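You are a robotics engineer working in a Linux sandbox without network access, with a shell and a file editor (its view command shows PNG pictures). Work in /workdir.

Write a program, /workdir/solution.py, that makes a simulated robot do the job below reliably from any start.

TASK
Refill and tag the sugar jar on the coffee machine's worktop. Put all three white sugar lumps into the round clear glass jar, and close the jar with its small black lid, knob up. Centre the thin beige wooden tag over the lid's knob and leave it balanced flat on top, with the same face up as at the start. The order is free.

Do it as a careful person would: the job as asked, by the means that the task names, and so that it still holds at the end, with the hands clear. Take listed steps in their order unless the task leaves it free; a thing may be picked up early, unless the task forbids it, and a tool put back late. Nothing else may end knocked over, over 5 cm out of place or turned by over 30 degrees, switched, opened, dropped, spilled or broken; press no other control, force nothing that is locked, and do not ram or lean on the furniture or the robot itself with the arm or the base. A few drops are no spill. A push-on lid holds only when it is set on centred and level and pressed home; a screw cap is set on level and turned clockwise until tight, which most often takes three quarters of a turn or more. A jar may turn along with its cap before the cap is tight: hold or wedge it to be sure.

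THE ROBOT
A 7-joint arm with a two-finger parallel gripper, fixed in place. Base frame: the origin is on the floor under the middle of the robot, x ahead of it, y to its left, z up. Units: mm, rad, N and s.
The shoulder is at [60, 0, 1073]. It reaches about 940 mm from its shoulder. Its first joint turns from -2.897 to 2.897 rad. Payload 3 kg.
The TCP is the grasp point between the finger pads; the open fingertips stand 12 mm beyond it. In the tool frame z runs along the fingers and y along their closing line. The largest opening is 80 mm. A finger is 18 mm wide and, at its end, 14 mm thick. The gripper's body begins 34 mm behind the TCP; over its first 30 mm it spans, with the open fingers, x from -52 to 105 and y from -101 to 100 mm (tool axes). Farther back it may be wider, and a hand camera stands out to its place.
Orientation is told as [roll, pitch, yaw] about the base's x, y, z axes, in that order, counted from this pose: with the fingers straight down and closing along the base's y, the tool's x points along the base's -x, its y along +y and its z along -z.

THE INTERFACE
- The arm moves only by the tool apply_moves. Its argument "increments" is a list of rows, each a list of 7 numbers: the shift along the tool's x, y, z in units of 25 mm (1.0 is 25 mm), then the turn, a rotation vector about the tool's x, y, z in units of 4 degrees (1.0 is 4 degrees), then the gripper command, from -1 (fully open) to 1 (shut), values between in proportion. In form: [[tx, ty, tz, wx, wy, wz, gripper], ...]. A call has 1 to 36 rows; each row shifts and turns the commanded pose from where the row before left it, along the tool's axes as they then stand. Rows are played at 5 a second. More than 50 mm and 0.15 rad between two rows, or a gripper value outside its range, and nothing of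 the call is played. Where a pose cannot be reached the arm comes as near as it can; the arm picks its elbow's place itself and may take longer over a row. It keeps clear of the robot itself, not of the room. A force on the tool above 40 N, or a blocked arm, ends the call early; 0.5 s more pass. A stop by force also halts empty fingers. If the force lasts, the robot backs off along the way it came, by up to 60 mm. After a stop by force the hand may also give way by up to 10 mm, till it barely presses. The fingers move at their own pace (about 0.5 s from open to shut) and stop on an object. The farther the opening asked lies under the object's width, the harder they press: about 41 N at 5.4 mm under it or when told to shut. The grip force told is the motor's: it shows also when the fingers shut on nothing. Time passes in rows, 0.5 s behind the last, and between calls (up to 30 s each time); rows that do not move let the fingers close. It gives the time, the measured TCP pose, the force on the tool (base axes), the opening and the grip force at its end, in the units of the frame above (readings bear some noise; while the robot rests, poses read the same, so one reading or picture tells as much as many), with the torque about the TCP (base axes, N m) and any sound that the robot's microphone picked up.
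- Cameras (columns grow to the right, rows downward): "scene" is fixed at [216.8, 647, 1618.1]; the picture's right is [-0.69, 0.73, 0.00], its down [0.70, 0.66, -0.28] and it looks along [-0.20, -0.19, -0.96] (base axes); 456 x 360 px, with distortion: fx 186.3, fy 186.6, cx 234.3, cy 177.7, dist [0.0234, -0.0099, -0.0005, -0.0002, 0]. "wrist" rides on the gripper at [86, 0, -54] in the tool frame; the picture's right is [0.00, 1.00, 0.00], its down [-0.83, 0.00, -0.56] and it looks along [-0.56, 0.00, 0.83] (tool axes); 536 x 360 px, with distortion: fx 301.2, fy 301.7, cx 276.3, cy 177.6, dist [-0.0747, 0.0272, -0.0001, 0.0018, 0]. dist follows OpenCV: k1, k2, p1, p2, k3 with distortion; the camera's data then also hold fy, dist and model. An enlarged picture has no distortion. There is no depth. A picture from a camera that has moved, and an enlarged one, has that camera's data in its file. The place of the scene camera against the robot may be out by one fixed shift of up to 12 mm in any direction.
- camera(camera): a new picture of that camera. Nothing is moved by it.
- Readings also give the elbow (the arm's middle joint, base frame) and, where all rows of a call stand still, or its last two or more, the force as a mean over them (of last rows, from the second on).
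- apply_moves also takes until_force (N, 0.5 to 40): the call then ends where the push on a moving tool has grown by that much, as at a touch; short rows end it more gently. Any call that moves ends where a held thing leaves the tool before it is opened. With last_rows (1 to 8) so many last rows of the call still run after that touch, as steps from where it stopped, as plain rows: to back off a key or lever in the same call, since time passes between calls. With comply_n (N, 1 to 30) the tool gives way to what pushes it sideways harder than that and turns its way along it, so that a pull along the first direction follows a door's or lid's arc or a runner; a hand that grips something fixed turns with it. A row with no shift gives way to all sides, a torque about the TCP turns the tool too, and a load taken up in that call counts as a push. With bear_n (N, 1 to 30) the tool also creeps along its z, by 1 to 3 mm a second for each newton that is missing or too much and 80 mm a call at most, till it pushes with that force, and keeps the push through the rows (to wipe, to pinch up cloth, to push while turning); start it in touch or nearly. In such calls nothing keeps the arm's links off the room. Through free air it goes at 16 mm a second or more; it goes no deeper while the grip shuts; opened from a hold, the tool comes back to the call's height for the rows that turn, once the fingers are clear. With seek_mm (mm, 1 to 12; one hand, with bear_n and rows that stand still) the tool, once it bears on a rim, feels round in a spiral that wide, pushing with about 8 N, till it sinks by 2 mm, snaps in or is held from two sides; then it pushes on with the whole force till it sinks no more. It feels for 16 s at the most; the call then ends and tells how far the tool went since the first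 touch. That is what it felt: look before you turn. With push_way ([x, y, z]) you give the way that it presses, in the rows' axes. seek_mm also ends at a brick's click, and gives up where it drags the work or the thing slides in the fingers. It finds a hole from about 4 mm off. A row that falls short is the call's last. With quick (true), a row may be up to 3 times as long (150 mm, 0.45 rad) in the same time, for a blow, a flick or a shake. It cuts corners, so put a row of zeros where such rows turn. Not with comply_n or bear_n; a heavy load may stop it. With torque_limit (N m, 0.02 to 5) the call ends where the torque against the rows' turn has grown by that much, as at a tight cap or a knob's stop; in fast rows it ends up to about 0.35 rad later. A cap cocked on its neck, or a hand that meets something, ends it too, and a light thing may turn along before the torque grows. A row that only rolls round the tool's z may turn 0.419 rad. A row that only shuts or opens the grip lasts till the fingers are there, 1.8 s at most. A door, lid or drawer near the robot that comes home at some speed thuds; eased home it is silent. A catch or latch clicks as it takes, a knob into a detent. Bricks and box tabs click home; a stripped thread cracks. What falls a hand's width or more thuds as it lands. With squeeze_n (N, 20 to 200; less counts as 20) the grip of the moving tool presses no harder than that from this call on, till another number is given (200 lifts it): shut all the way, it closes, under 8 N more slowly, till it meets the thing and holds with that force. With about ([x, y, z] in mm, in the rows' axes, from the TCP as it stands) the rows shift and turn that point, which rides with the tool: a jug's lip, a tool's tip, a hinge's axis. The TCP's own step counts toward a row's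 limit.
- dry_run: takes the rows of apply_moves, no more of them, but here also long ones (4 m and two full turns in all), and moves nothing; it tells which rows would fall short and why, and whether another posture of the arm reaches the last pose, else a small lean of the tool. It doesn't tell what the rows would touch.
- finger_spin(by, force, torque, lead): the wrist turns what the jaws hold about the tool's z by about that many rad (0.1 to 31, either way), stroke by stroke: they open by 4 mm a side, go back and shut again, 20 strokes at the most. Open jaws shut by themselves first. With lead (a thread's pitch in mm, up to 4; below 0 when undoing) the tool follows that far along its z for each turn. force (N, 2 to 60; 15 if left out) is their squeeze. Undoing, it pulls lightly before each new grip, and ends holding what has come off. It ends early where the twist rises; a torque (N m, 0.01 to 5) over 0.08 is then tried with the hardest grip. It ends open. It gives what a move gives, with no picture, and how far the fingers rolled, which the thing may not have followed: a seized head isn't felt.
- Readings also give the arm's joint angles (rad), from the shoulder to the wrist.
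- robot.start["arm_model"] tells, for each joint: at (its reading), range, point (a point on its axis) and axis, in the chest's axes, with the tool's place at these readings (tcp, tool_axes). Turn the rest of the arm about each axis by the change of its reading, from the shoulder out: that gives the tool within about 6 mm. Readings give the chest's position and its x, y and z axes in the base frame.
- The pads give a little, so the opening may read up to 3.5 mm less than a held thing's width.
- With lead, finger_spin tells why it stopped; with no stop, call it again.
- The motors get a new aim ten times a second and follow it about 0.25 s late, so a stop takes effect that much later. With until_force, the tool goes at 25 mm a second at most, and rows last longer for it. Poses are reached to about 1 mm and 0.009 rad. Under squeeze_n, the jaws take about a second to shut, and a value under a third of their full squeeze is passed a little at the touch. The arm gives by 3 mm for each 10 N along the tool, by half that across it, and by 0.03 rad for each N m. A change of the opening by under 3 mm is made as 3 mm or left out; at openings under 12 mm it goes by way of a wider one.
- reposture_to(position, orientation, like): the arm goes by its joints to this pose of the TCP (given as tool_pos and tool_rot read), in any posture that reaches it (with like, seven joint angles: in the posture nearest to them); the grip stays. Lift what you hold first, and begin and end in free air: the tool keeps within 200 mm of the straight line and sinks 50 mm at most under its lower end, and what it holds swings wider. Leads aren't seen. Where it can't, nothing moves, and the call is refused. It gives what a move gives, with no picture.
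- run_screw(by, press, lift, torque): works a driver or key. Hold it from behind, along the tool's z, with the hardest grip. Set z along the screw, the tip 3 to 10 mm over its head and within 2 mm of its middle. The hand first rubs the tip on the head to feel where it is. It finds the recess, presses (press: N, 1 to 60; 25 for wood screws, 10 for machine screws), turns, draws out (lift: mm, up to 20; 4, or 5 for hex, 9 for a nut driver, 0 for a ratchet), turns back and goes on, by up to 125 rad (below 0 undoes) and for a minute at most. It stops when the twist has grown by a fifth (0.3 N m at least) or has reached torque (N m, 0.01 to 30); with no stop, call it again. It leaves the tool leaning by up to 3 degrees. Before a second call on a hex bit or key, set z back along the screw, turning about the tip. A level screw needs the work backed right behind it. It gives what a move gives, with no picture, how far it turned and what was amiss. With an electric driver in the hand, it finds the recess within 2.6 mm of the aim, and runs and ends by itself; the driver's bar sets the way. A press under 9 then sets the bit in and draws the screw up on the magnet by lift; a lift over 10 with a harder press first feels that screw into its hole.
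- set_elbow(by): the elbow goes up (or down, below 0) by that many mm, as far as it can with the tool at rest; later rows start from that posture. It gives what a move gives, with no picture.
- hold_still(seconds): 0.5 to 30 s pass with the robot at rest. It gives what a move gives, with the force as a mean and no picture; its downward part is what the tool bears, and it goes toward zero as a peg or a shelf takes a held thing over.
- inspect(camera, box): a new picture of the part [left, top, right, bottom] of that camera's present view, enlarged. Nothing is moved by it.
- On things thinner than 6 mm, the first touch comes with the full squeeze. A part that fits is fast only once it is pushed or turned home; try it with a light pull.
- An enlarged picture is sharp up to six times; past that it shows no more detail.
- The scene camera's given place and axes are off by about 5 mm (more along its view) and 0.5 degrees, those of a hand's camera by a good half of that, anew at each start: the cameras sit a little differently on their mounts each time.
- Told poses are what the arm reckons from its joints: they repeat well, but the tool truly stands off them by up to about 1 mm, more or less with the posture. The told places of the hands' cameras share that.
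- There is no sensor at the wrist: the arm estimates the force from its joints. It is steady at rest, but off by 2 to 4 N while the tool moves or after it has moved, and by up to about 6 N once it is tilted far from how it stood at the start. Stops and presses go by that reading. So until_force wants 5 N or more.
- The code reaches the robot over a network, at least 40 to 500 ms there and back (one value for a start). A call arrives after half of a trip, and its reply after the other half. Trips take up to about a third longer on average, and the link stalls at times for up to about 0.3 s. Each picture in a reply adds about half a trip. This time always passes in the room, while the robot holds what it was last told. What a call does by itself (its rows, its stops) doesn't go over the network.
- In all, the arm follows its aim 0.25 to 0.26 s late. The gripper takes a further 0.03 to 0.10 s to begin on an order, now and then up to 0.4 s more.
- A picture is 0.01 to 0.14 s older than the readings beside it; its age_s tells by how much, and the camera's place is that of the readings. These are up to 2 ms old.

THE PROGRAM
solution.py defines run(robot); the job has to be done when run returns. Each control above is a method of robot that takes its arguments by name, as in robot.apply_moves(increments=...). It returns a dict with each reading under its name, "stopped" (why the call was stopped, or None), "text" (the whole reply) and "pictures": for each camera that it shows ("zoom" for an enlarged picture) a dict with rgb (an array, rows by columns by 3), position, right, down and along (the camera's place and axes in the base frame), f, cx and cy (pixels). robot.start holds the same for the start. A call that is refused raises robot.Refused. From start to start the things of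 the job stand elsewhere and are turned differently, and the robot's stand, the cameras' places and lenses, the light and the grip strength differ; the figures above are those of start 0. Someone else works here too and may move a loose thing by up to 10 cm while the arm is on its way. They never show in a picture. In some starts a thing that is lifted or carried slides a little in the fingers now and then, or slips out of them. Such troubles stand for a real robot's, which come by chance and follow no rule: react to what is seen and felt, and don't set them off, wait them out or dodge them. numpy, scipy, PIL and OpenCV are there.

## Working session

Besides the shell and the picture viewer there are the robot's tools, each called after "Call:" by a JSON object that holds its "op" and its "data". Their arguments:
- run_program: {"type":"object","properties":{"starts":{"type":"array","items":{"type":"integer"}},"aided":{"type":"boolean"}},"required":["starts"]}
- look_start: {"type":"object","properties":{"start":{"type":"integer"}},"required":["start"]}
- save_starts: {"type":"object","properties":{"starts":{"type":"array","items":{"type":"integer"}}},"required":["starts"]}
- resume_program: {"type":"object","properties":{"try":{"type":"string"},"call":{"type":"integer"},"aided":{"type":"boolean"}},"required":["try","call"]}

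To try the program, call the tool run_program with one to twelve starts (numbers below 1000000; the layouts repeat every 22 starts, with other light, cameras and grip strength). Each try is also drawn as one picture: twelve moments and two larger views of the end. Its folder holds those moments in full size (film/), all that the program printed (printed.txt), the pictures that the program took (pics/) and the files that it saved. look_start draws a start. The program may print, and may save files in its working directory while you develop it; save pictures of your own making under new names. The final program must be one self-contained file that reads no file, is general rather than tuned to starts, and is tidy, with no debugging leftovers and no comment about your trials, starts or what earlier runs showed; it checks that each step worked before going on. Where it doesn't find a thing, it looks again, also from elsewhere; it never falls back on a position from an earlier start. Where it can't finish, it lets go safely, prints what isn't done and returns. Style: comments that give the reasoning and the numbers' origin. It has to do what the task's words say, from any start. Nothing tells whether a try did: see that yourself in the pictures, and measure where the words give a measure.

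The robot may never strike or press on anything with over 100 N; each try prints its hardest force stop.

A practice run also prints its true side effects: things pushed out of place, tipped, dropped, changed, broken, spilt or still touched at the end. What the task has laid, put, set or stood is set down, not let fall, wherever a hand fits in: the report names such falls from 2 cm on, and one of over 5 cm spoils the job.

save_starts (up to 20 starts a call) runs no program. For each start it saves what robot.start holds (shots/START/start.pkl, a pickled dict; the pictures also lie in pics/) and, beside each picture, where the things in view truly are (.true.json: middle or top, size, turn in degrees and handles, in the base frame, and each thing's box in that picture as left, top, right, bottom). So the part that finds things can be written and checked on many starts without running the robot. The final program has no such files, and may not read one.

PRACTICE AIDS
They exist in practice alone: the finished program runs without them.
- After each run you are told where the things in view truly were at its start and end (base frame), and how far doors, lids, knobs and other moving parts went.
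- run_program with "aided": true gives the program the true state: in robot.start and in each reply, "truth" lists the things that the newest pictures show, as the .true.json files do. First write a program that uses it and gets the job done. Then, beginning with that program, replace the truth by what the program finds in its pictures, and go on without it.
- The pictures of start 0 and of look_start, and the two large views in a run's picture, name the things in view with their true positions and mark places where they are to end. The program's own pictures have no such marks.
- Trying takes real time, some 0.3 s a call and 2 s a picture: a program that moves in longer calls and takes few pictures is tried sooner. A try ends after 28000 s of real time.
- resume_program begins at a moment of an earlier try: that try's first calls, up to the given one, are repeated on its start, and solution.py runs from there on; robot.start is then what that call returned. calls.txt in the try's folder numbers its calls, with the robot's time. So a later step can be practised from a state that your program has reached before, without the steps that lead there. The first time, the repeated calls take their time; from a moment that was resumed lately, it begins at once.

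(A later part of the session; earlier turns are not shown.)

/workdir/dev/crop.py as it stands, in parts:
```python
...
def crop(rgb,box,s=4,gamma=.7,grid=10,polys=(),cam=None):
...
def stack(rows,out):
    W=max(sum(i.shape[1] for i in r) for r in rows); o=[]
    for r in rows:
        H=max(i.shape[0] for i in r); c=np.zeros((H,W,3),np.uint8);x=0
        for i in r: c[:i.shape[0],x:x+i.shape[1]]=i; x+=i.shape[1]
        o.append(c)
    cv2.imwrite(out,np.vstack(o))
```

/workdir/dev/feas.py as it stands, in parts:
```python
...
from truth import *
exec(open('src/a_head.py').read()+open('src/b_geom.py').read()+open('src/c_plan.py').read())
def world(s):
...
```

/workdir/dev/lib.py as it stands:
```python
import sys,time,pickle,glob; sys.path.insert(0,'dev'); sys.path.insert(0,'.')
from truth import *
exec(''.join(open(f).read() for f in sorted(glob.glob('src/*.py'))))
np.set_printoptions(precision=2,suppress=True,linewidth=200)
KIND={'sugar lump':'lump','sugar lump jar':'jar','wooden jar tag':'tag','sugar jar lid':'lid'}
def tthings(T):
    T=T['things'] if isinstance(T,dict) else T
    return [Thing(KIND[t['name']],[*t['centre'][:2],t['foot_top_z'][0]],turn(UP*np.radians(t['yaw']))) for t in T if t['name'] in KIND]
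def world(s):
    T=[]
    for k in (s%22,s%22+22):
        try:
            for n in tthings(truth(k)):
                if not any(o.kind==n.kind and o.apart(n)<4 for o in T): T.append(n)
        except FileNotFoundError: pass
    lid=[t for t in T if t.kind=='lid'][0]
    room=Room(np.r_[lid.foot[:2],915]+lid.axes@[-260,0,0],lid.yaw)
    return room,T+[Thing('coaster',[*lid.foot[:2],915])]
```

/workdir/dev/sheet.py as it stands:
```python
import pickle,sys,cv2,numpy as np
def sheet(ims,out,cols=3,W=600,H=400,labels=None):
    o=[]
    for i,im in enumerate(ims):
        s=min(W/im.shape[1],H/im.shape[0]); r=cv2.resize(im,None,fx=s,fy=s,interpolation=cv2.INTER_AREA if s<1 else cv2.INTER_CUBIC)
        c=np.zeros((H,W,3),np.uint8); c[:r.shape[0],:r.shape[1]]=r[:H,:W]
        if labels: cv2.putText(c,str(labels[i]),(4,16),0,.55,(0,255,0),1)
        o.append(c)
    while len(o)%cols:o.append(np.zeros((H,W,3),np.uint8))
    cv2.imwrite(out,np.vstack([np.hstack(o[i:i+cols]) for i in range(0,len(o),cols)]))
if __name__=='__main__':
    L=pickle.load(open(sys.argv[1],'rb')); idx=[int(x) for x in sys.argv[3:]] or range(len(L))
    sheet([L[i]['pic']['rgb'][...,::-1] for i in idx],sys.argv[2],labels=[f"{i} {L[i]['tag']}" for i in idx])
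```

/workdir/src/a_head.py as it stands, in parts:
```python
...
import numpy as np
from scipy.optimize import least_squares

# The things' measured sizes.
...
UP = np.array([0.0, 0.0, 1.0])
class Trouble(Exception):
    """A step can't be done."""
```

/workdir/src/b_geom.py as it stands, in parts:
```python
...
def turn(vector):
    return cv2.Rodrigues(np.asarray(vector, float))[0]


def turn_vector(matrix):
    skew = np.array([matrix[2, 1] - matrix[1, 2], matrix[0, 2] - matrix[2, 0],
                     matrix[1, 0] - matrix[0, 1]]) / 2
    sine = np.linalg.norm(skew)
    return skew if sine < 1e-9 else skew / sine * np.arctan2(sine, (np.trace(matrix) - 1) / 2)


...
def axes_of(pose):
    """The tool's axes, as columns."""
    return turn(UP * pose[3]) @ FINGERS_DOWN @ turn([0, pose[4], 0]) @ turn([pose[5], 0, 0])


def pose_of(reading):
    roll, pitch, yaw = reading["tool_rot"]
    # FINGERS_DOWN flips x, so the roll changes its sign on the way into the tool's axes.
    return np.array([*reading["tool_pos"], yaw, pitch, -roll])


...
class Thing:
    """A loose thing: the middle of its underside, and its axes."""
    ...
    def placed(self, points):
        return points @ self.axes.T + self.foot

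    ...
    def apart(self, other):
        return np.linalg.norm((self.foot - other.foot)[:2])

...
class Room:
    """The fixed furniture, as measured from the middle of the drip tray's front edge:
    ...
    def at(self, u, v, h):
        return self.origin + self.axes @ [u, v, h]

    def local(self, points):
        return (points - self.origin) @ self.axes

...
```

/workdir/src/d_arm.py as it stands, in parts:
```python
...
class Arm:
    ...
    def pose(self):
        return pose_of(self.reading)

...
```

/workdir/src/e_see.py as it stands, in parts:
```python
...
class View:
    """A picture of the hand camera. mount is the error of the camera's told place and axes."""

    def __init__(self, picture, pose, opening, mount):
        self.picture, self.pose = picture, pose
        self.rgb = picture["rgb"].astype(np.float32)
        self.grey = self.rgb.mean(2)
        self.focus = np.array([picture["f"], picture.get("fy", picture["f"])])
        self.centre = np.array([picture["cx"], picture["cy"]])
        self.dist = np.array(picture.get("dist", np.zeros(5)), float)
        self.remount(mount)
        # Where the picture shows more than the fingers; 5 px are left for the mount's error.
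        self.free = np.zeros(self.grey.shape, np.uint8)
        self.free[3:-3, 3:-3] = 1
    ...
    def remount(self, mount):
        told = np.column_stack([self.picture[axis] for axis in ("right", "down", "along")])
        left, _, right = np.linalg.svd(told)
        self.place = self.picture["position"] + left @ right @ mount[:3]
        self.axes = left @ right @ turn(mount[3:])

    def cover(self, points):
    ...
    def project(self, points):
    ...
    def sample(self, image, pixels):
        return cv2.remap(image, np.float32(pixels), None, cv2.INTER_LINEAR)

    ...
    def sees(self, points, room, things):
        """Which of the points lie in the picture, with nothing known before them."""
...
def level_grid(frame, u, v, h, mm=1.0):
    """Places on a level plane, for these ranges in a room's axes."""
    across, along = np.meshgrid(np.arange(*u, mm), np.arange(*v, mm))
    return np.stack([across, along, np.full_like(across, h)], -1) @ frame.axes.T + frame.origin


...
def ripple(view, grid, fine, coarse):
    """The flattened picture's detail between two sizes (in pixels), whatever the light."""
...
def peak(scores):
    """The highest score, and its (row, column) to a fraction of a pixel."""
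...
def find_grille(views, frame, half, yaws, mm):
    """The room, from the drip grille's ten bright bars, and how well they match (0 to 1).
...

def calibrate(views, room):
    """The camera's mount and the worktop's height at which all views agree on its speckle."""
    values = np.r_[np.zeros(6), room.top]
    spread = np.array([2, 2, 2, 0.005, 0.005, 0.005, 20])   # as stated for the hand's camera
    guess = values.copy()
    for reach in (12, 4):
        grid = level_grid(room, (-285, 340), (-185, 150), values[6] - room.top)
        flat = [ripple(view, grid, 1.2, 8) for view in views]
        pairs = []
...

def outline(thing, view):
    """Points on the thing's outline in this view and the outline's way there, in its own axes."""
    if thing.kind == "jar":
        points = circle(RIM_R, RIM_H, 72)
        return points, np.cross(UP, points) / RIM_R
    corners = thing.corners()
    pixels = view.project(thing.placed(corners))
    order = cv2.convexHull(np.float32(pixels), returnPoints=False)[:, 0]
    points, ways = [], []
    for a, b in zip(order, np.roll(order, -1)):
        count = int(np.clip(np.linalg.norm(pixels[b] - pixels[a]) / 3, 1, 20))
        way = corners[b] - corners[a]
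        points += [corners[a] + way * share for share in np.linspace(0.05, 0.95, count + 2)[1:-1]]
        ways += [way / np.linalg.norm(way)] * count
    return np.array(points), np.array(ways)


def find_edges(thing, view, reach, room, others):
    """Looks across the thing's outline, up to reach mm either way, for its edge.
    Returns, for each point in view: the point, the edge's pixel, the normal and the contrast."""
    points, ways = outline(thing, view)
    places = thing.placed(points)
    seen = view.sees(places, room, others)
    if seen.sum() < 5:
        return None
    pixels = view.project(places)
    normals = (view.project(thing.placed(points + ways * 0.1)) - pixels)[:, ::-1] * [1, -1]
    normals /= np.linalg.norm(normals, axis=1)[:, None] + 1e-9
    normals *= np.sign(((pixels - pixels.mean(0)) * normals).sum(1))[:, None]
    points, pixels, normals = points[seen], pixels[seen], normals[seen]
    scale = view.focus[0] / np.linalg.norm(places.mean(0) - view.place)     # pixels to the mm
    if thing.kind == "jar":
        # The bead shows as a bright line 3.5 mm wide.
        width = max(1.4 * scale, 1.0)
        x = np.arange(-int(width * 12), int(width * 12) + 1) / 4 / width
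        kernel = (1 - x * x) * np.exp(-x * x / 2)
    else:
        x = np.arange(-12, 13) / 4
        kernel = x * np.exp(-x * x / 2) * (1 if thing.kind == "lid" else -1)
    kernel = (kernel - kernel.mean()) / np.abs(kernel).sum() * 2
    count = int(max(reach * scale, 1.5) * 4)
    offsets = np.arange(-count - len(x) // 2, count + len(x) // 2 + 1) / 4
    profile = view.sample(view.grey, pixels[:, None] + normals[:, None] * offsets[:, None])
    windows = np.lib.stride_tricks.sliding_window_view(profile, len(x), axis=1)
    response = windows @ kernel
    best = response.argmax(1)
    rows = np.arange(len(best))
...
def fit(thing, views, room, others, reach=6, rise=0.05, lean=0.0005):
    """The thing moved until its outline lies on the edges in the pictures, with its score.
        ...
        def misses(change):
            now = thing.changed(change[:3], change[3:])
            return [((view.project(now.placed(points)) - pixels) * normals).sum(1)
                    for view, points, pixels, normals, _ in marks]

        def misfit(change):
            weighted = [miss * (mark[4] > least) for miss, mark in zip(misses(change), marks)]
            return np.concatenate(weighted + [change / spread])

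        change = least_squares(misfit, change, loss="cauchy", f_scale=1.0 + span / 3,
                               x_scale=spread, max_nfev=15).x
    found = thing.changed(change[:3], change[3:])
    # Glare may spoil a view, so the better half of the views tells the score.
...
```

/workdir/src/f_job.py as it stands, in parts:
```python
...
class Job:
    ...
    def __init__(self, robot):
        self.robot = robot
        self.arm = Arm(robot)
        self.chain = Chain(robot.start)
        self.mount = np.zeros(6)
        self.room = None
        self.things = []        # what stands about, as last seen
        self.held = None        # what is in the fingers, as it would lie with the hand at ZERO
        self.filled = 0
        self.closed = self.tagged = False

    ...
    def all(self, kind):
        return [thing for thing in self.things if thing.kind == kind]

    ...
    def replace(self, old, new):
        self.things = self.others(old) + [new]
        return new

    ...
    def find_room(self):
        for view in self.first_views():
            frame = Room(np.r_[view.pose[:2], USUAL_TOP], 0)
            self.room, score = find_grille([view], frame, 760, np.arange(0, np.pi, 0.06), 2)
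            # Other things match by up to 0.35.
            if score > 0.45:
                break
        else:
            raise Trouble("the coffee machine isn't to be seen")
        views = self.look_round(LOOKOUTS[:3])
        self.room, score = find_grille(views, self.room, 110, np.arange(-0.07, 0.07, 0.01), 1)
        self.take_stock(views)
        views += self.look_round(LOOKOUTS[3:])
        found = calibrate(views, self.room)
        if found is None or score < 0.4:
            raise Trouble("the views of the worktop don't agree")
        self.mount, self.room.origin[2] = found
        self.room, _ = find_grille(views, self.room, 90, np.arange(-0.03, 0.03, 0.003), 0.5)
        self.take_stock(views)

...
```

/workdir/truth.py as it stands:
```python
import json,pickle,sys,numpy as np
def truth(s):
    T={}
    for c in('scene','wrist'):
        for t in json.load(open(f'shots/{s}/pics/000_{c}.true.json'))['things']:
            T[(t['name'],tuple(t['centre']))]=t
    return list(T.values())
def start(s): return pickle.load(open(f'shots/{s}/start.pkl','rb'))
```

```bash
cd /workdir; cat >> dev/lib.py <<'E'
def load(run):
    L=pickle.load(open(f'runs/{run}/log.pkl','rb')); return L
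def mkview(l,mount=None): return View(l['pic'],pose_of(l['rd']),l['rd']['gripper_width'],l['mount'] if mount is None else mount)
def lroom(l): return Room(*l['room'])
E
cat > dev/t3.py <<'E'
exec(open('dev/lib.py').read())
for run in ('008_start0','008_start3'):
    L=load(run); print(run,L[-1]['mount'][:3],np.degrees(L[-1]['mount'][3:]),L[-1]['room'][0][2])
    for i,l in enumerate(L[:13]):
        v=mkview(l,np.zeros(6)); A=axes_of(v.pose)
        print(i,l['tag'][:22],(v.place-v.pose[:3])@A,np.round(1000*turn_vector(A.T@v.axes@np.array([[0,1,0],[-.8268,0,-.5625],[-.5625,0,.8268]])),1),l['rd']['tool_rot'])
E
python3 dev/t3.py; python3 dev/sheet.py runs/008_start3/log.pkl pics/s.png 0 1 2 3 4 5 6 7 20
```

```text
008_start0 [ 0.3  -0.98  2.77] [0.04 0.2  0.02] 915.1954009188169
0 look_round/find_room [ 86.55   0.63 -54.53] [-0.2 -0.8 -1.1] [-0.005, 0.002, 0.768]
1 look_round/find_room [ 85.86   0.57 -54.74] [ 1.6  0.4 -1.4] [0.004, -0.004, 1.469]
2 look_round/find_room [ 86.8    0.54 -54.4 ] [ 0.4 -1.6 -0.7] [0.002, 0.0, 0.073]
3 look_round/find_room [ 86.48   0.54 -54.34] [-0.  -0.9 -1.1] [-0.002, 0.302, 0.775]
4 look_round/find_room [ 86.65   0.53 -54.41] [ 0.  -1.9 -0.7] [0.0, -0.347, 0.778]
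5 look_round/find_room [ 86.62   0.58 -54.26] [ 1.5  0.  -0.9] [0.002, 0.295, 0.785]
6 take/add_lump [ 86.57   0.8  -54.32] [ 0.3 -0.9 -0.8] [-0.007, -0.173, 1.114]
7 take/add_lump [ 86.13   0.57 -54.22] [ 0.1 -0.4 -0.8] [0.003, -0.175, 1.138]
8 bring/add_lump [ 86.36   1.   -54.4 ] [ 0.8 -1.  -1.3] [-0.003, 0.007, 0.789]
9 add_lump/<module> [ 86.44   0.62 -54.37] [ 0.9 -0.2  0.5] [0.005, -0.002, 0.791]
10 take/add_lump [ 86.38   0.38 -54.18] [-0.2 -1.5 -0.6] [-0.002, -0.173, 0.484]
11 take/add_lump [ 86.65   0.43 -54.43] [-0.5 -1.4 -0.7] [-0.002, -0.173, 0.484]
12 bring/add_lump [ 86.26   0.63 -54.55] [-0.2 -0.3 -0.3] [0.0, -0.004, 0.782]
008_start3 [ 6.37 -3.1   1.92] [-0.28 -0.46  0.02] 912.898064504979
0 look_round/find_room [ 85.78  -0.43 -54.1 ] [ 0.5 -0.4 -0.5] [0.0, 0.0, 0.768]
1 look_round/find_room [ 86.11  -0.3  -54.27] [ 1.3  0.  -1.1] [0.004, -0.002, 1.466]
2 look_round/find_room [ 85.75  -0.1  -54.4 ] [1.4 0.8 0. ] [0.0, -0.007, 0.072]
3 look_round/find_room [ 85.91  -0.32 -54.2 ] [0.9 0.8 0.8] [0.002, 0.302, 0.781]
4 look_round/find_room [ 85.81  -0.88 -54.  ] [-0.5  1.  -1.1] [-0.005, -0.347, 0.78]
5 look_round/find_room [ 85.64  -0.69 -54.45] [-0.9  1.  -0.2] [-0.002, 0.295, 0.782]
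6 take/add_lump [ 85.77  -0.16 -54.19] [ 0.6 -1.   0.1] [0.004, -0.001, 0.466]
7 take/add_lump [ 85.94  -0.11 -54.37] [ 1.2  0.1 -1.3] [0.004, -0.002, 0.464]
8 bring/add_lump [ 85.89  -0.4  -54.46] [-0.1 -0.6  1. ] [0.002, -0.003, 0.777]
9 add_lump/<module> [ 85.49  -0.4  -54.2 ] [0.1 0.4 0.4] [0.0, 0.0, 0.77]
10 take/add_lump [ 85.89   0.15 -54.2 ] [ 0.4 -0.6 -0.8] [-0.002, 0.0, -0.817]
11 take/add_lump [ 85.65   0.64 -54.3 ] [-0.1 -1.1  0.5] [-0.002, 0.0, -0.799]
12 bring/add_lump [ 85.63  -0.5  -54.1 ] [ 0.2 -0.6  0.4] [0.0, 0.0, 0.782]
```

View /workdir/pics/s.png

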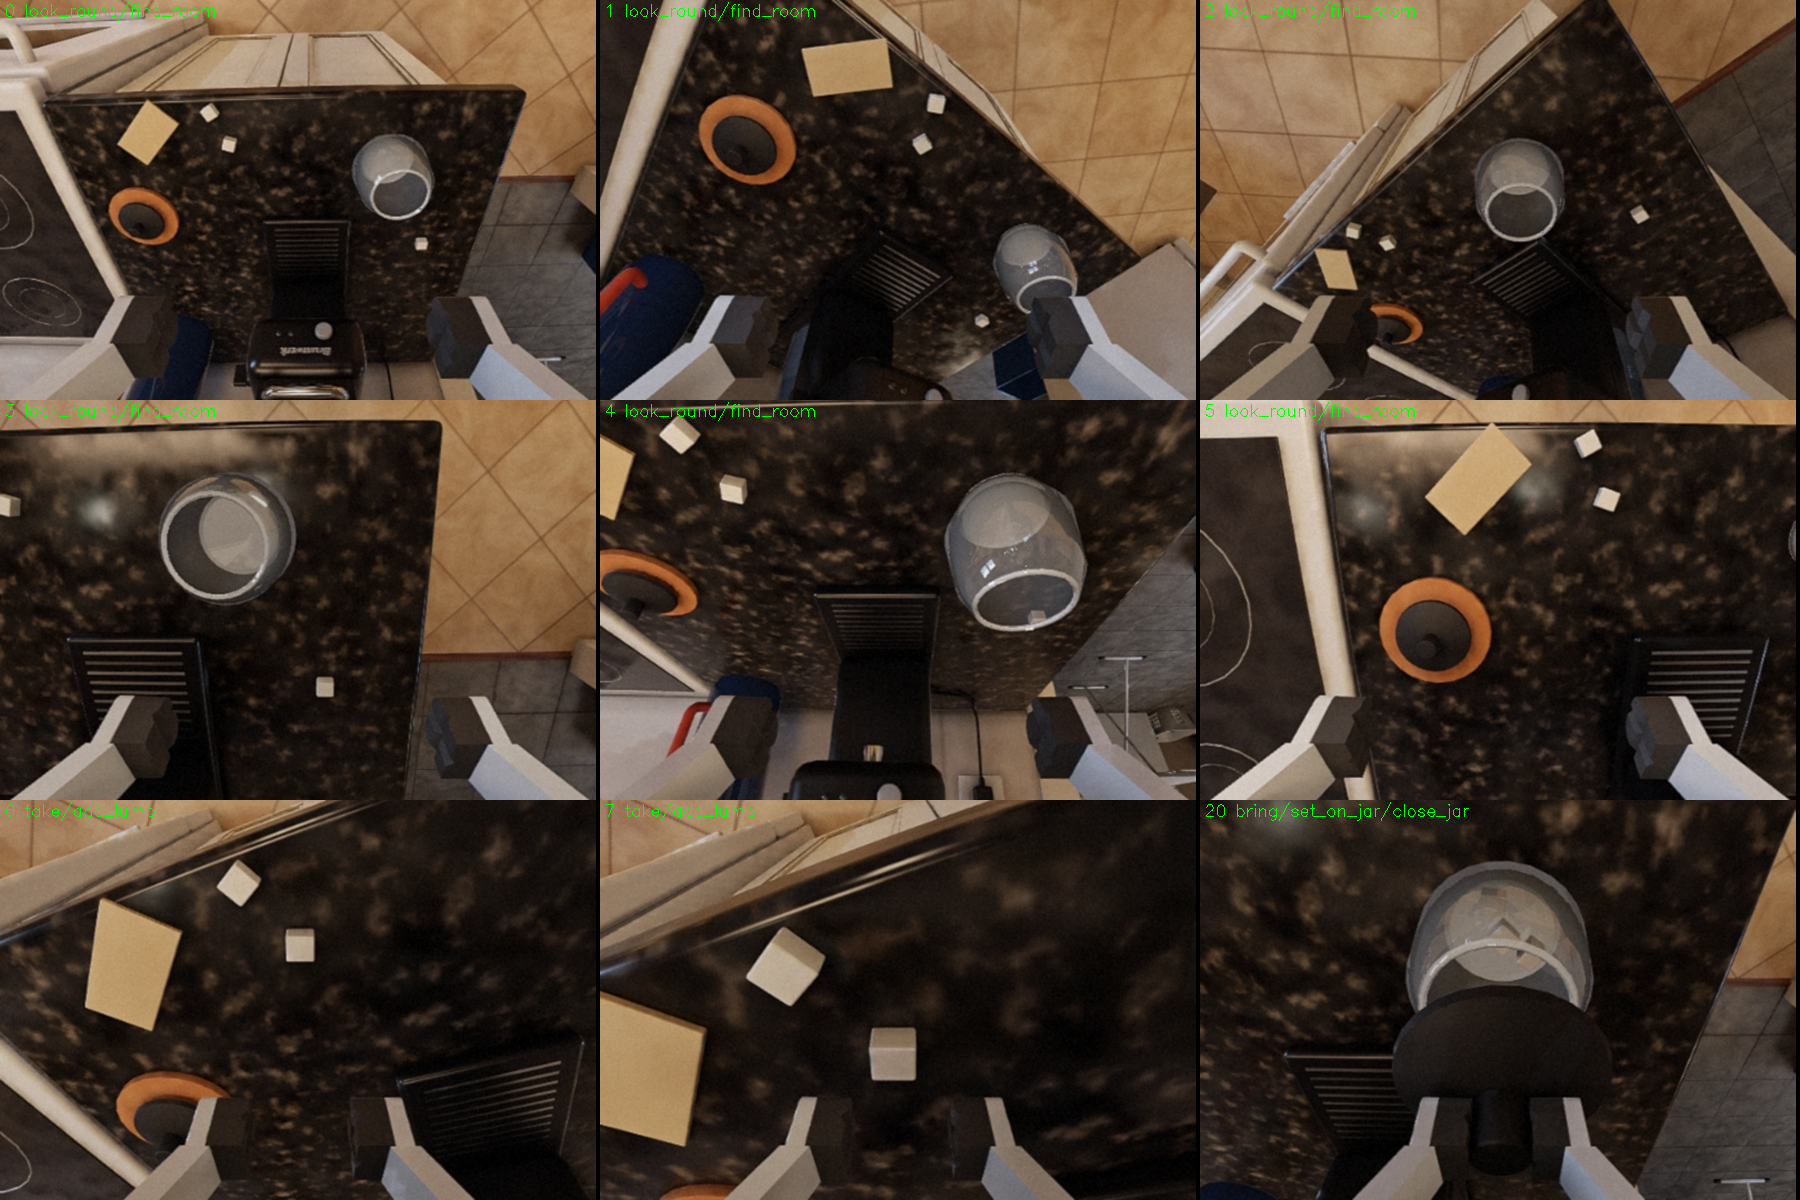

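```bash
cd /workdir; cat > dev/t4.py <<'E'
exec(open('dev/lib.py').read())
from crop import *
rows=[]
for run,i in (('008_start0',7),('008_start10',3)):
    l=load(run)[i]; im=l['pic']['rgb']; print(l['rd']['gripper_width'])
    b=((130,255,240,360),(300,255,410,360)) if i==7 else ((50,255,180,360),(370,255,500,360))
    rows.append([crop(im,x,6,.7,10) for x in b])
stack(rows,'pics/s.png')
E
python3 dev/t4.py
```

```text
30.0
80.0
```

View /workdir/pics/s.png

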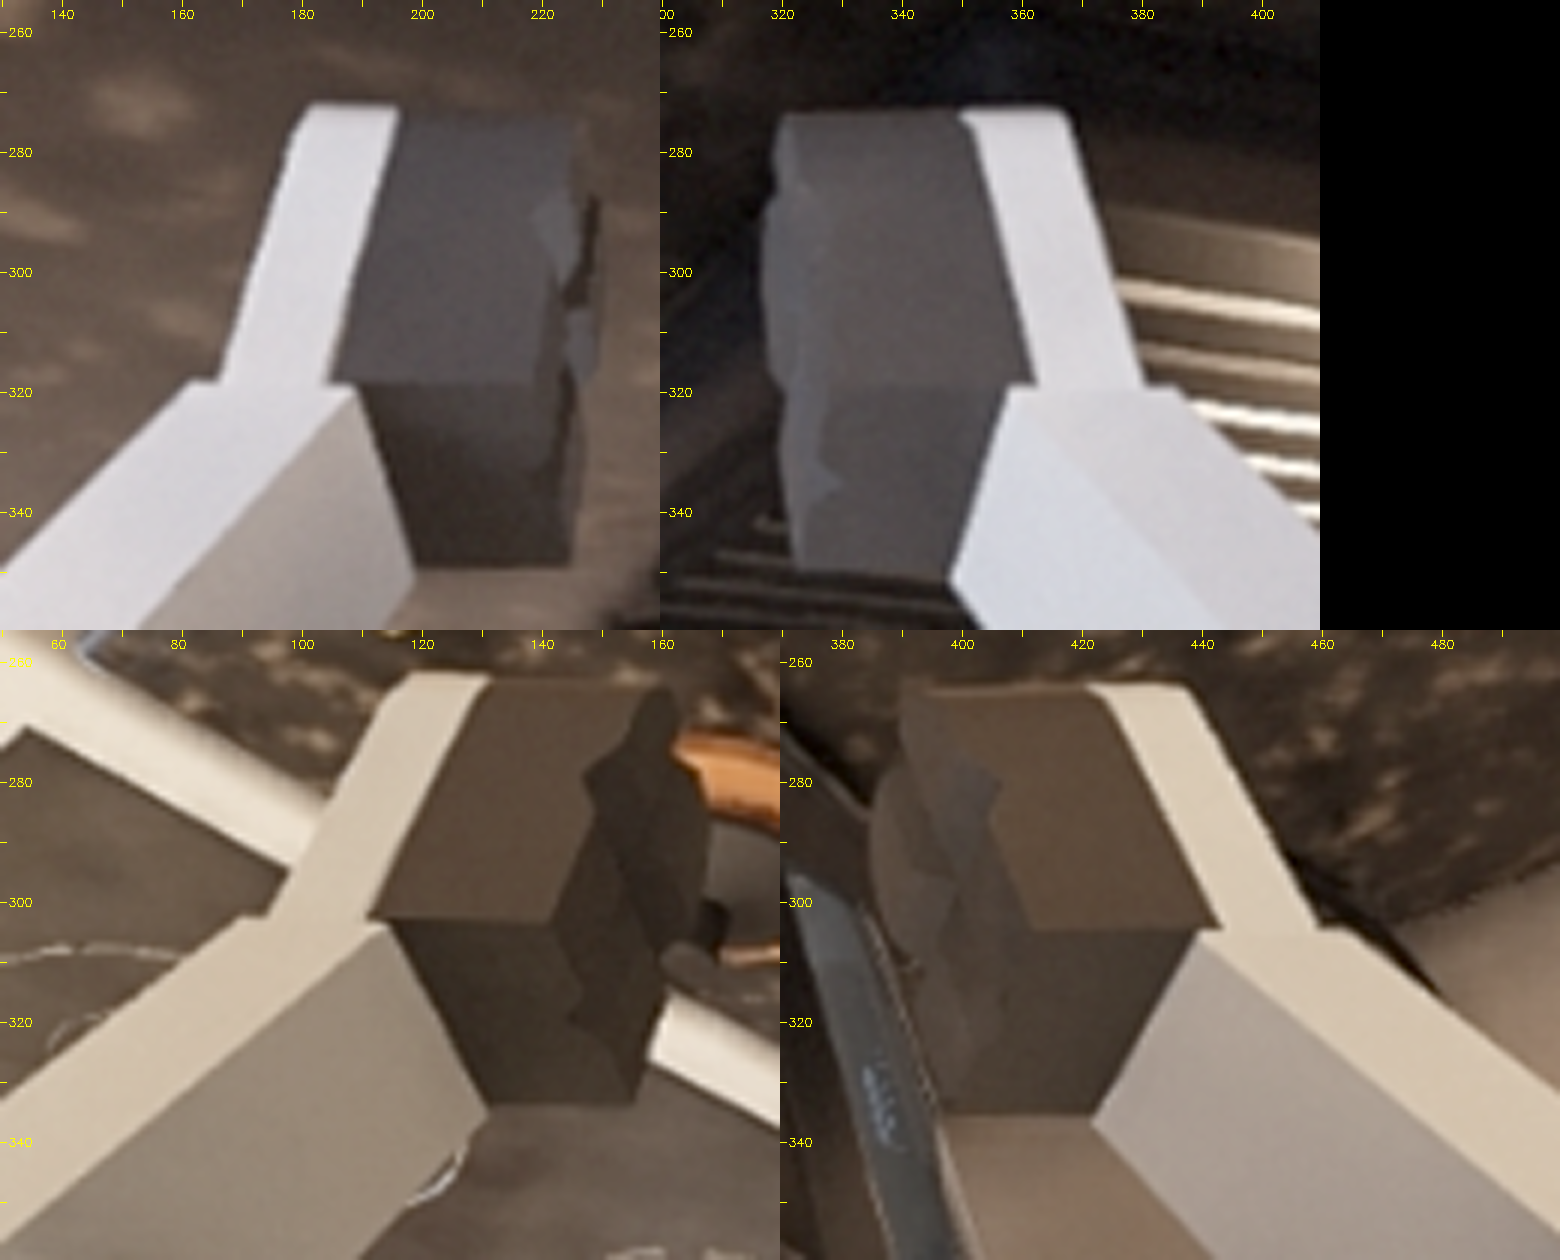

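```bash
cd /workdir; cat > dev/t5.py <<'E'
exec(open('dev/lib.py').read())
NOM=np.array([[0,1,0],[-.8268,0,-.5625],[-.5625,0,.8268]]).T; u,_,vt=np.linalg.svd(NOM); NOM=u@vt
def variant(l,mode):
    l=dict(l); p=dict(l['pic']); pose=pose_of(l['rd']); A=axes_of(pose)
    if mode=='tool':
        p['position']=pose[:3]+A@[86,0,-54]; p['right'],p['down'],p['along']=(A@NOM).T
    if mode=='mix':
        C=np.column_stack([p['right'],p['down'],p['along']]); p['position']=pose[:3]+C@NOM.T@[86,0,-54]
    l['pic']=p; return l
import scipy.optimize
_ls=least_squares
def least_squares(*a,**k):
    global last; last=_ls(*a,**k); return last
for run in ('008_start0','008_start3','008_start10','008_start12'):
    L=load(run); room=lroom(L[-1])
    L=[l for l in L if 'dist' in l['pic'] and not l['held'] and l['room'] and l['rd']['tool_pos'][2]>1000][:14]
    for mode in('cam','tool','mix'):
        V=[mkview(variant(l,mode),np.zeros(6)) for l in L]; room.origin[2]=915
        m,top=calibrate(V,room); A=axes_of(V[0].pose)
        print(run,mode,len(V),len(last.fun),'res',round(3*np.median(abs(last.fun)),3),np.mean([(v.place-v.pose[:3])@axes_of(v.pose) for v in V],0),np.degrees(m[3:]),round(top,2))
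E
python3 dev/t5.py
```

```text
008_start0 cam 13 5877 res 0.213 [ 85.81   0.9  -51.39] [ 0.01  0.19 -0.  ] 915.27
008_start0 tool 13 5895 res 0.291 [ 85.93   0.68 -50.39] [-0.07  0.22 -0.07] 914.48
008_start0 mix 13 5905 res 0.226 [ 85.93   0.02 -51.31] [-0.03  0.22 -0.03] 915.28
008_start3 cam 13 6481 res 0.451 [ 87.02   5.29 -51.38] [-0.25 -0.42 -0.01] 913.13
008_start3 tool 13 6587 res 0.507 [ 87.32   5.37 -51.68] [-0.25 -0.44  0.02] 913.37
008_start3 mix 13 6583 res 0.467 [ 87.04   5.5  -51.87] [-0.23 -0.41  0.  ] 913.49
008_start10 cam 14 14289 res 0.232 [ 88.88   0.33 -56.64] [ 0.13 -0.01 -0.27] 915.14
008_start10 tool 14 14151 res 0.35 [ 88.15   0.05 -55.69] [ 0.16  0.08 -0.22] 914.23
008_start10 mix 14 14209 res 0.221 [ 88.21   0.45 -56.23] [ 0.15  0.01 -0.27] 914.68
008_start12 cam 14 7399 res 0.224 [ 85.33   1.22 -53.46] [-0.05 -0.06 -0.01] 914.89
008_start12 tool 14 7355 res 0.295 [ 85.    -0.   -52.75] [0.06 0.02 0.09] 913.8
008_start12 mix 14 7371 res 0.251 [ 85.11   0.11 -53.14] [-0.01 -0.04 -0.02] 914.61
```

```bash
cd /workdir; cat > dev/t6.py <<'E'
exec(open('dev/lib.py').read())
E=np.array([[[7.7,9.7,9],[8.8,9.7,-4.5]],[[7.5,8.1,-6.1],[-7.5,8.1,-6.1]]])
def ffit(v,opening,E=E,rot=False):
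    A=axes_of(v.pose); P=[];T=[]
    for s in(1,-1):
        for a,b in E:
            p=np.linspace(a,b,14)+[0,opening/2,0]; P.append(p*[1,s,1]); T.append(np.tile((b-a)*[1,s,1],(14,1)))
    P=np.vstack(P);T=np.vstack(T); f=lambda c,P=P:v.project((P@turn([c[3],0,0]).T+c[:3])@A.T+v.pose[:3])
    c=np.zeros(4)
    for reach in(16,5,2):
        px=f(c); n=(f(c,P+T*.01)-px)[:,::-1]*[1,-1]; n/=np.linalg.norm(n,axis=1)[:,None]; n*=np.sign(n[:,0]*P[:,1])[:,None]
        x=np.arange(-12,13)/4; k=x*np.exp(-x*x/2); off=np.arange(-reach*4-12,reach*4+13)/4
        pr=v.sample(v.grey,px[:,None]+n[:,None]*off[:,None]); r=np.lib.stride_tricks.sliding_window_view(pr,25,axis=1)@k
        q=px+n*((r.argmax(1)-reach*4)/4)[:,None]
        o=least_squares(lambda c:np.r_[((f(c)-q)*n).sum(1),c[3]*100],c,loss='soft_l1',f_scale=.5); c=o.x
    return c,np.sqrt(np.mean(o.fun**2))
if __name__=='__main__':
  for run in ('008_start0','008_start3','008_start10','008_start12'):
    L=load(run); print(run,{k:L[-1]['pic'][k] for k in('f','fy','cx','cy','dist')})
    L=[l for l in L if 'dist' in l['pic'] and not l['held'] and l['room']]
    for i in(0,1,2,3,6,7):
        l=L[i]; v=mkview(l,np.zeros(6)); c,r=ffit(v,l['rd']['gripper_width']); print('  ',l['rd']['gripper_width'],'cam in tool',(v.place-v.pose[:3])@axes_of(v.pose)-c[:3],round(np.degrees(c[3]),2),round(r,2))
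E
python3 dev/t6.py
```

```text
008_start0 {'f': 301.2, 'fy': 301.7, 'cx': 276.3, 'cy': 177.6, 'dist': array([-0.07,  0.03, -0.  ,  0.  ,  0.  ])}
   80.0 cam in tool [ 86.06   0.83 -50.9 ] 0.04 0.43
   80.0 cam in tool [ 85.98   0.9  -50.99] 0.13 0.39
   80.0 cam in tool [ 86.1    0.9  -50.84] 0.11 0.41
   80.0 cam in tool [ 86.04   0.86 -50.89] 0.03 0.44
   30.0 cam in tool [ 86.43   0.89 -50.97] -0.02 0.2
   30.0 cam in tool [ 86.34   0.9  -51.05] -0.06 0.2
008_start3 {'f': 301.2, 'fy': 301.7, 'cx': 276.3, 'cy': 177.6, 'dist': array([-0.07,  0.03, -0.  ,  0.  ,  0.  ])}
   80.1 cam in tool [ 86.76   1.84 -53.75] 0.07 0.46
   80.1 cam in tool [ 86.7    1.82 -53.79] 0.11 0.42
   80.1 cam in tool [ 86.65   1.96 -53.85] 0.13 0.41
   80.1 cam in tool [ 86.66   2.   -53.87] 0.08 0.42
   29.7 cam in tool [ 87.1    1.99 -53.7 ] 0.03 0.24
   29.7 cam in tool [ 87.01   1.91 -53.78] 0.05 0.21
008_start10 {'f': 301.2, 'fy': 301.7, 'cx': 276.3, 'cy': 177.6, 'dist': array([-0.07,  0.03, -0.  ,  0.  ,  0.  ])}
   80.0 cam in tool [ 88.29   0.21 -56.49] -0.3 0.39
   80.0 cam in tool [ 88.33   0.07 -56.55] -0.21 0.37
   80.0 cam in tool [ 88.4    0.03 -56.42] -0.22 0.35
   80.0 cam in tool [ 88.29   0.05 -56.51] -0.19 0.37
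   29.9 cam in tool [ 88.7   -0.07 -56.62] -0.01 0.25
   29.9 cam in tool [ 88.68  -0.07 -56.57] -0.1 0.23
008_start12 {'f': 301.2, 'fy': 301.7, 'cx': 276.3, 'cy': 177.6, 'dist': array([-0.07,  0.03, -0.  ,  0.  ,  0.  ])}
   79.9 cam in tool [ 85.22  -0.61 -53.61] -0.02 0.38
   79.9 cam in tool [ 85.38  -0.44 -53.4 ] -0.02 0.39
   79.9 cam in tool [ 85.24  -0.57 -53.63] 0.07 0.4
   79.9 cam in tool [ 85.36  -0.45 -53.45] 0.12 0.39
   79.9 cam in tool [ 85.34  -0.54 -53.46] -0.0 0.39
   79.9 cam in tool [ 85.33  -0.51 -53.46] -0.03 0.39
```

```bash
cd /workdir; python3 - <<'E'
s=open('src/e_see.py').read()
s=s.replace('''    """A picture of the hand camera. mount is the error of the camera's told place and axes."""

    def __init__(self, picture, pose, opening, mount):
        self.picture, self.pose = picture, pose
''','''    """A picture of the hand camera. mount holds the TCP's place in the camera's own axes, and
    the turn by which those are off from the told ones; without it the told camera counts."""

    def __init__(self, picture, pose, opening, mount=None):
        self.picture, self.pose, self.opening = picture, pose, opening
''')
s=s.replace('''        self.place = self.picture["position"] + left @ right @ mount[:3]
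        self.axes = left @ right @ turn(mount[3:])
''','''        self.place, self.axes = np.array(self.picture["position"]), left @ right
        if mount is not None:
            self.axes = self.axes @ turn(mount[3:])
            self.place = self.pose[:3] - self.axes @ mount[:3]
''')
a=s.index('def calibrate'); b=s.index('def outline')
s=s[:a]+'''def solve(misfit, values, spread, scale):
    """Least squares from these values on. Each value is taken to lie within about its spread of
    zero, and misfits well over scale count for little."""
    for _ in range(4):
        miss = misfit(values)
        slope = np.column_stack([misfit(values + step) - miss
                                 for step in np.diag(spread) / 100]) * 100
        weighted = slope.T / (1 + (miss / scale) ** 2)
        values = values - spread * np.linalg.solve(weighted @ slope + np.eye(len(values)),
                                                   weighted @ miss + values / spread)
    return values


def speckle_pairs(views, room, reach):
    """For each two views, the rays on which both see the same patches of the worktop."""
    grid = level_grid(room, (-285, 340), (-185, 150), 0)
    flat = [ripple(view, grid, 1.2, 8) for view in views]
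    half, edge = 20, 20 + reach
    pairs = []
    for i, j in itertools.combinations(range(len(views)), 2):
        matches = []
        for row, column in itertools.product(*(range(edge, n - edge, 25) for n in grid.shape[:2])):
            small = np.s_[row - half:row + half + 1, column - half:column + half + 1]
            large = np.s_[row - edge:row + edge + 1, column - edge:column + edge + 1]
            # Strong contrast comes from things that stand above the worktop.
            if (flat[i][1][small].all() and flat[j][1][large].all()
                    and np.abs(flat[i][0][small]).max() < 0.7):
                score, place = peak(cv2.matchTemplate(flat[j][0][large], flat[i][0][small],
                                                      cv2.TM_CCOEFF_NORMED))
                if score > 0.8 and np.abs(place - reach).max() < reach - 0.5:
                    here = grid[row, column]
                    matches.append((here, here + room.axes[:, :2] @ (place[::-1] - reach)))
        if matches:
            pairs.append([(view, view.rays(view.project(places))) for view, places
                          in zip((views[i], views[j]), np.swapaxes(matches, 0, 1))])
    return pairs


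def calibrate(views, room):
    """The camera's mount and the worktop's height. The fingers in the pictures tell where the
    camera sits; its turn and the height are those at which the views agree on the speckle."""
    seen = []
    for view in views:
        pads = fit(Thing("pads", view.pose[:3], axes_of(view.pose)), [view], room, [], 6, 6, 0.003)
        if pads.score > 0.8:
            seen.append((pads.foot - view.place) @ view.axes)
    if not seen:
        raise Trouble("the fingers aren't to be seen")
    tcp = np.median(seen, axis=0)

    def on_top(view, rays, top):
        rays = rays @ view.axes.T
        return (view.place + rays * (top - view.place[2]) / rays[:, 2:])[:, :2].ravel()

    def misfit(values):
        for view in views:
            view.remount(np.r_[tcp, values[:3]])
        top = room.top + values[3]
        # A view's patches share the error of its told pose, so each counts as if 6 mm unsure.
        return np.concatenate([on_top(*a, top) - on_top(*b, top) for a, b in pairs]) / 6

    values = np.zeros(4)
    for reach in (12, 4):
        pairs = speckle_pairs(views, Room(room.at(0, 0, values[3]), room.yaw), reach)
        if sum(len(pair[0][1]) for pair in pairs) < 60:
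            raise Trouble("the views of the worktop don't agree")
        values = solve(misfit, values, np.array([0.004, 0.004, 0.004, 20]), reach / 20)
        misfit(values)
    return np.r_[tcp, values[:3]], room.top + values[3]


'''+s[b:]
s=s.replace('''    corners = thing.corners()
    pixels = view.project(thing.placed(corners))
''','''    if thing.kind == "pads":
        # Where each dark pad meets its pale finger: along the finger, and across the pad's heel.
        ends = np.array([[[7.7, 9.7, 9], [8.8, 9.7, -4.5]], [[7.5, 8.1, -6.1], [-7.5, 8.1, -6.1]]])
        ends = ends + [0, view.opening / 2, 0]
        ends = np.vstack([ends, ends * [1, -1, 1]])
        return (np.vstack([np.linspace(a, b, 14) for a, b in ends]),
                np.repeat(ends[:, 1] - ends[:, 0], 14, axis=0) / 15)
    corners = thing.corners()
    pixels = view.project(thing.placed(corners))
''')
s=s.replace("    seen = view.sees(places, room, others)\n","    seen = view.sees(places, room, others) | (thing.kind == \"pads\")\n")
s=s.replace('(1 if thing.kind == "lid" else -1)','(1 if thing.kind in ("lid", "pads") else -1)')
s=s.replace('''            weighted = [miss * (mark[4] > least) for miss, mark in zip(misses(change), marks)]
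            return np.concatenate(weighted + [change / spread])

        change = least_squares(misfit, change, loss="cauchy", f_scale=1.0 + span / 3,
                               x_scale=spread, max_nfev=15).x
''','''            return np.concatenate([miss * (mark[4] > least)
                                   for miss, mark in zip(misses(change), marks)])

        change = solve(misfit, change, spread, 0.7 + span / 2)
''')
open('src/e_see.py','w').write(s)
s=open('src/a_head.py').read().replace("from scipy.optimize import least_squares\n",""); open('src/a_head.py','w').write(s)
s=open('src/f_job.py').read()
s=s.replace("self.mount = np.zeros(6)","self.mount = None")
s=s.replace('''        found = calibrate(views, self.room)
        if found is None or score < 0.4:
            raise Trouble("the views of the worktop don't agree")
        self.mount, self.room.origin[2] = found
''','''        self.mount, self.room.origin[2] = calibrate(views, self.room)
''')
open('src/f_job.py','w').write(s)
E
cat >> dev/lib.py <<'E'
def mkview(l,mount=None): return View(l['pic'],pose_of(l['rd']),l['rd']['gripper_width'],mount)
def recal(L):
    S=[l for l in L if 'find_room' in l['tag'] and 'look_round' in l['tag']]
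    V=[mkview(l) for l in S]; room=lroom(L[-1]); room.origin[2]=915
    m,room.origin[2]=calibrate(V,room); room,_=find_grille(V,room,90,np.arange(-.03,.03,.003),.5); return m,room,V
def nearest(l,t):
    c=[x for x in tthings(l['truth']) if x.kind==t.kind]; return min(c,key=lambda x:x.apart(t)) if c else None
E
cat > dev/t7.py <<'E'
exec(open('dev/lib.py').read())
for run in ('008_start0','008_start3','008_start10','008_start12'):
    L=load(run); m,room,V=recal(L); tr,_=world(int(run.split('start')[1]))
    print(run,m[:3],np.degrees(m[3:]),'room',tr.local(room.origin),round(np.degrees(room.yaw),2))
    for i,l in enumerate(L):
        if not l['room'] or i<6: continue
        v=mkview(l,m); out=''
        for t in tthings(l['truth']):
            d=np.linalg.norm(t.foot+UP*(90 if t.kind=='jar' else 0)-v.place)
            if d>230 or l['held'] and l['held'][0]==t.kind or t.kind=='lump' and t.foot[2]>917: continue
            t.foot[2]+=room.top-915
            f=fit(t,[v],room,[]); g=fit(t,[v],room,[],rise=5)
            if f and f.score>.8: out+=f' | {t.kind} d{d:.0f} fix{(f.foot-t.foot)@axes_of(v.pose)[:,:2]} free{(g.foot-t.foot)@axes_of(v.pose)[:,:2]} dz {g.foot[2]-t.foot[2]+room.top-915:.1f}'
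        if out and ('jar' in out or 'lid' in out or 'take' in l['tag']): print(i,out)
E
python3 dev/t7.py
```

```text
008_start0 [-0.96 42.43 90.51] [-0.03  0.17 -0.  ] room [-0.39 -0.2  -0.19] -44.84
6  | lump d206 fix[-0.02 -0.33] free[-0.14 -0.33] dz -0.4
7  | lump d129 fix[-0.21  0.18] free[-0.88  0.16] dz -0.9
10  | lump d207 fix[-0.2  -0.11] free[-0.37 -0.13] dz -0.6
11  | lump d128 fix[-0.2  -0.08] free[-1.13 -0.1 ] dz -1.1
14  | lump d208 fix[-0.18 -0.03] free[-0.22 -0.03] dz -0.3
15  | lump d129 fix[-0.15  0.22] free[-0.94  0.19] dz -1.0
008_start3 [-1.88 41.43 93.25] [-0.23 -0.03 -0.  ] room [-2.89 -0.54 -0.25] -45.35
6  | lump d206 fix[0.51 0.18] free[0.21 0.17] dz -0.9 | lump d196 fix[ 0.1  -0.31] free[ 0.06 -0.34] dz -0.3
7  | lump d129 fix[ 0.38 -0.19] free[-0.69 -0.26] dz -1.4 | lump d114 fix[ 0.02 -0.81] free[-0.69 -1.35] dz -1.7 | tag d185 fix[ 1.01 -1.85] free[-0.4  -3.16] dz -1.8
10  | lump d206 fix[-0.65  0.06] free[-0.61  0.05] dz -0.2
11  | lump d130 fix[-1.25 -0.21] free[-3.03 -0.35] dz -2.3
14  | lump d203 fix[ 0.24 -0.11] free[-0.09 -0.12] dz -0.9 | tag d219 fix[0.46 0.56] free[-0.16 -0.37] dz -2.5
15  | lump d130 fix[ 0.44 -0.25] free[-0.58 -0.32] dz -1.4 | tag d156 fix[1.27 0.05] free[ 0.53 -0.55] dz -1.3
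008_start10 [-0.08 41.3  96.38] [ 0.14  0.09 -0.28] room [-1.15 -0.72  0.07] -45.18
6  | lump d214 fix[-0.06  0.2 ] free[-0.33  0.26] dz -0.5
7  | lump d135 fix[-0.11  0.15] free[-1.5   0.14] dz -1.5
10  | lump d219 fix[-0.44 -0.7 ] free[-1.52 -0.7 ] dz -2.3
11  | lump d143 fix[-0.58 -0.48] free[-2.18 -0.46] dz -2.1
15  | lump d220 fix[-1.13 -0.3 ] free[-2.06 -0.27] dz -2.0
16  | lump d142 fix[-1.12 -0.22] free[-2.76 -0.2 ] dz -2.1
20  | lump d220 fix[-0.65 -0.01] free[-1.44 -0.01] dz -1.7
21  | lump d143 fix[-0.69 -0.22] free[-2.63 -0.23] dz -2.5
25  | lump d220 fix[-0.58 -0.15] free[-1.36 -0.13] dz -1.7
26  | lump d143 fix[-0.66 -0.11] free[-2.58 -0.12] dz -2.5
008_start12 [ 0.32 40.42 92.24] [-0.01  0.05 -0.  ] room [-0.86  0.19 -0.33] -45.01
6  | jar d220 fix[-0.12 -0.01] free[ 0.62 -0.63] dz 3.2
9  | lump d208 fix[0.4  0.46] free[0.3  0.46] dz -0.5
10  | lump d130 fix[-0.07  0.43] free[-0.91  0.41] dz -1.3
13  | lump d207 fix[-0.16 -0.3 ] free[-0.03 -0.28] dz 0.1
14  | lump d131 fix[-0.62 -0.31] free[-1.93 -0.33] dz -1.9
17  | lump d208 fix[-0.29 -0.31] free[-0.35 -0.29] dz -0.4
18  | lump d130 fix[-0.87 -0.14] free[-1.62 -0.15] dz -0.9
22  | tag d180 fix[-0.1   0.96] free[-1.29  2.  ] dz -2.0
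```

```bash
cd /workdir; cat > dev/t8.py <<'E'
exec(open('dev/lib.py').read())
from crop import *
from scipy.optimize import least_squares
rows=[[],[]]
for run in ('008_start0','008_start3','008_start10','008_start12'):
    L=load(run); m,room,V=recal(L)
    for kind in('jar','lid'):
        W=[]; t0=None
        for i,l in enumerate(L):
            if not l['room'] or l['held'] and l['held'][0]=='lid' or (run.endswith('t3') and kind=='jar' and i>8): continue
            c=[t for t in tthings(l['truth']) if t.kind==kind]
            if c and np.linalg.norm(c[0].foot-l['pic']['position'])<400:
                v=mkview(l,m); f=fit(c[0],[v],room,[],rise=5)
                if f and f.score>.8: W.append((v,find_edges(f,v,1,room,[]),f)); t0=c[0]
        def pts(p,P):
            r=np.hypot(P[:,0],P[:,1]); Q=P*1.; Q[:,:2]*=(p[2]/r)[:,None]
            Q[:,2]=p[3] if kind=='jar' else np.where(P[:,2]<8,p[3],p[4]); return t0.placed(Q)+[p[0],p[1],room.top-915]
        def res(p): return np.concatenate([((v.project(pts(p,e[0]))-e[1])*e[2]).sum(1)*(e[3]>.1) for v,e,f in W]+[[1e-3*(p[4]-10)]])
        o=least_squares(res,[0,0,33,93,10] if kind=='jar' else [0,0,37,6,10],loss='soft_l1',f_scale=.5); print(run,kind,len(W),o.x,np.median(abs(o.fun)).round(2))
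        v,e,f=min(W,key=lambda w:np.linalg.norm(w[2].foot-w[0].place)); q=v.project(pts(o.x,e[0])); lo=np.maximum(q.min(0)-15,0).astype(int); hi=np.minimum(q.max(0)+15,[536,360]).astype(int)
        rows[kind=='lid'].append(crop(v.picture['rgb'],(*lo,*hi),2.2,.6,0,[np.array([p,p+.1]) for p in q]))
stack(rows,'pics/s.png')
E
python3 dev/t8.py
```

```text
Traceback (most recent call last):
  File "/workdir/dev/t8.py", line 13, in <module>
    v=mkview(l,m); f=fit(c[0],[v],room,[],rise=5)
                     ~~~^^^^^^^^^^^^^^^^^^^^^^^^^
  File "<string>", line 743, in fit
  File "<string>", line 703, in find_edges
  File "<string>", line 679, in outline
  File "/workdir/dev/crop.py", line 17, in circle
    a=np.linspace(0,2*np.pi,n+1); return np.column_stack([c[0]+r*np.cos(a),c[1]+r*np.sin(a),np.full(n+1,float(z))])
                                                          ~^^^
TypeError: 'float' object is not subscriptable
```

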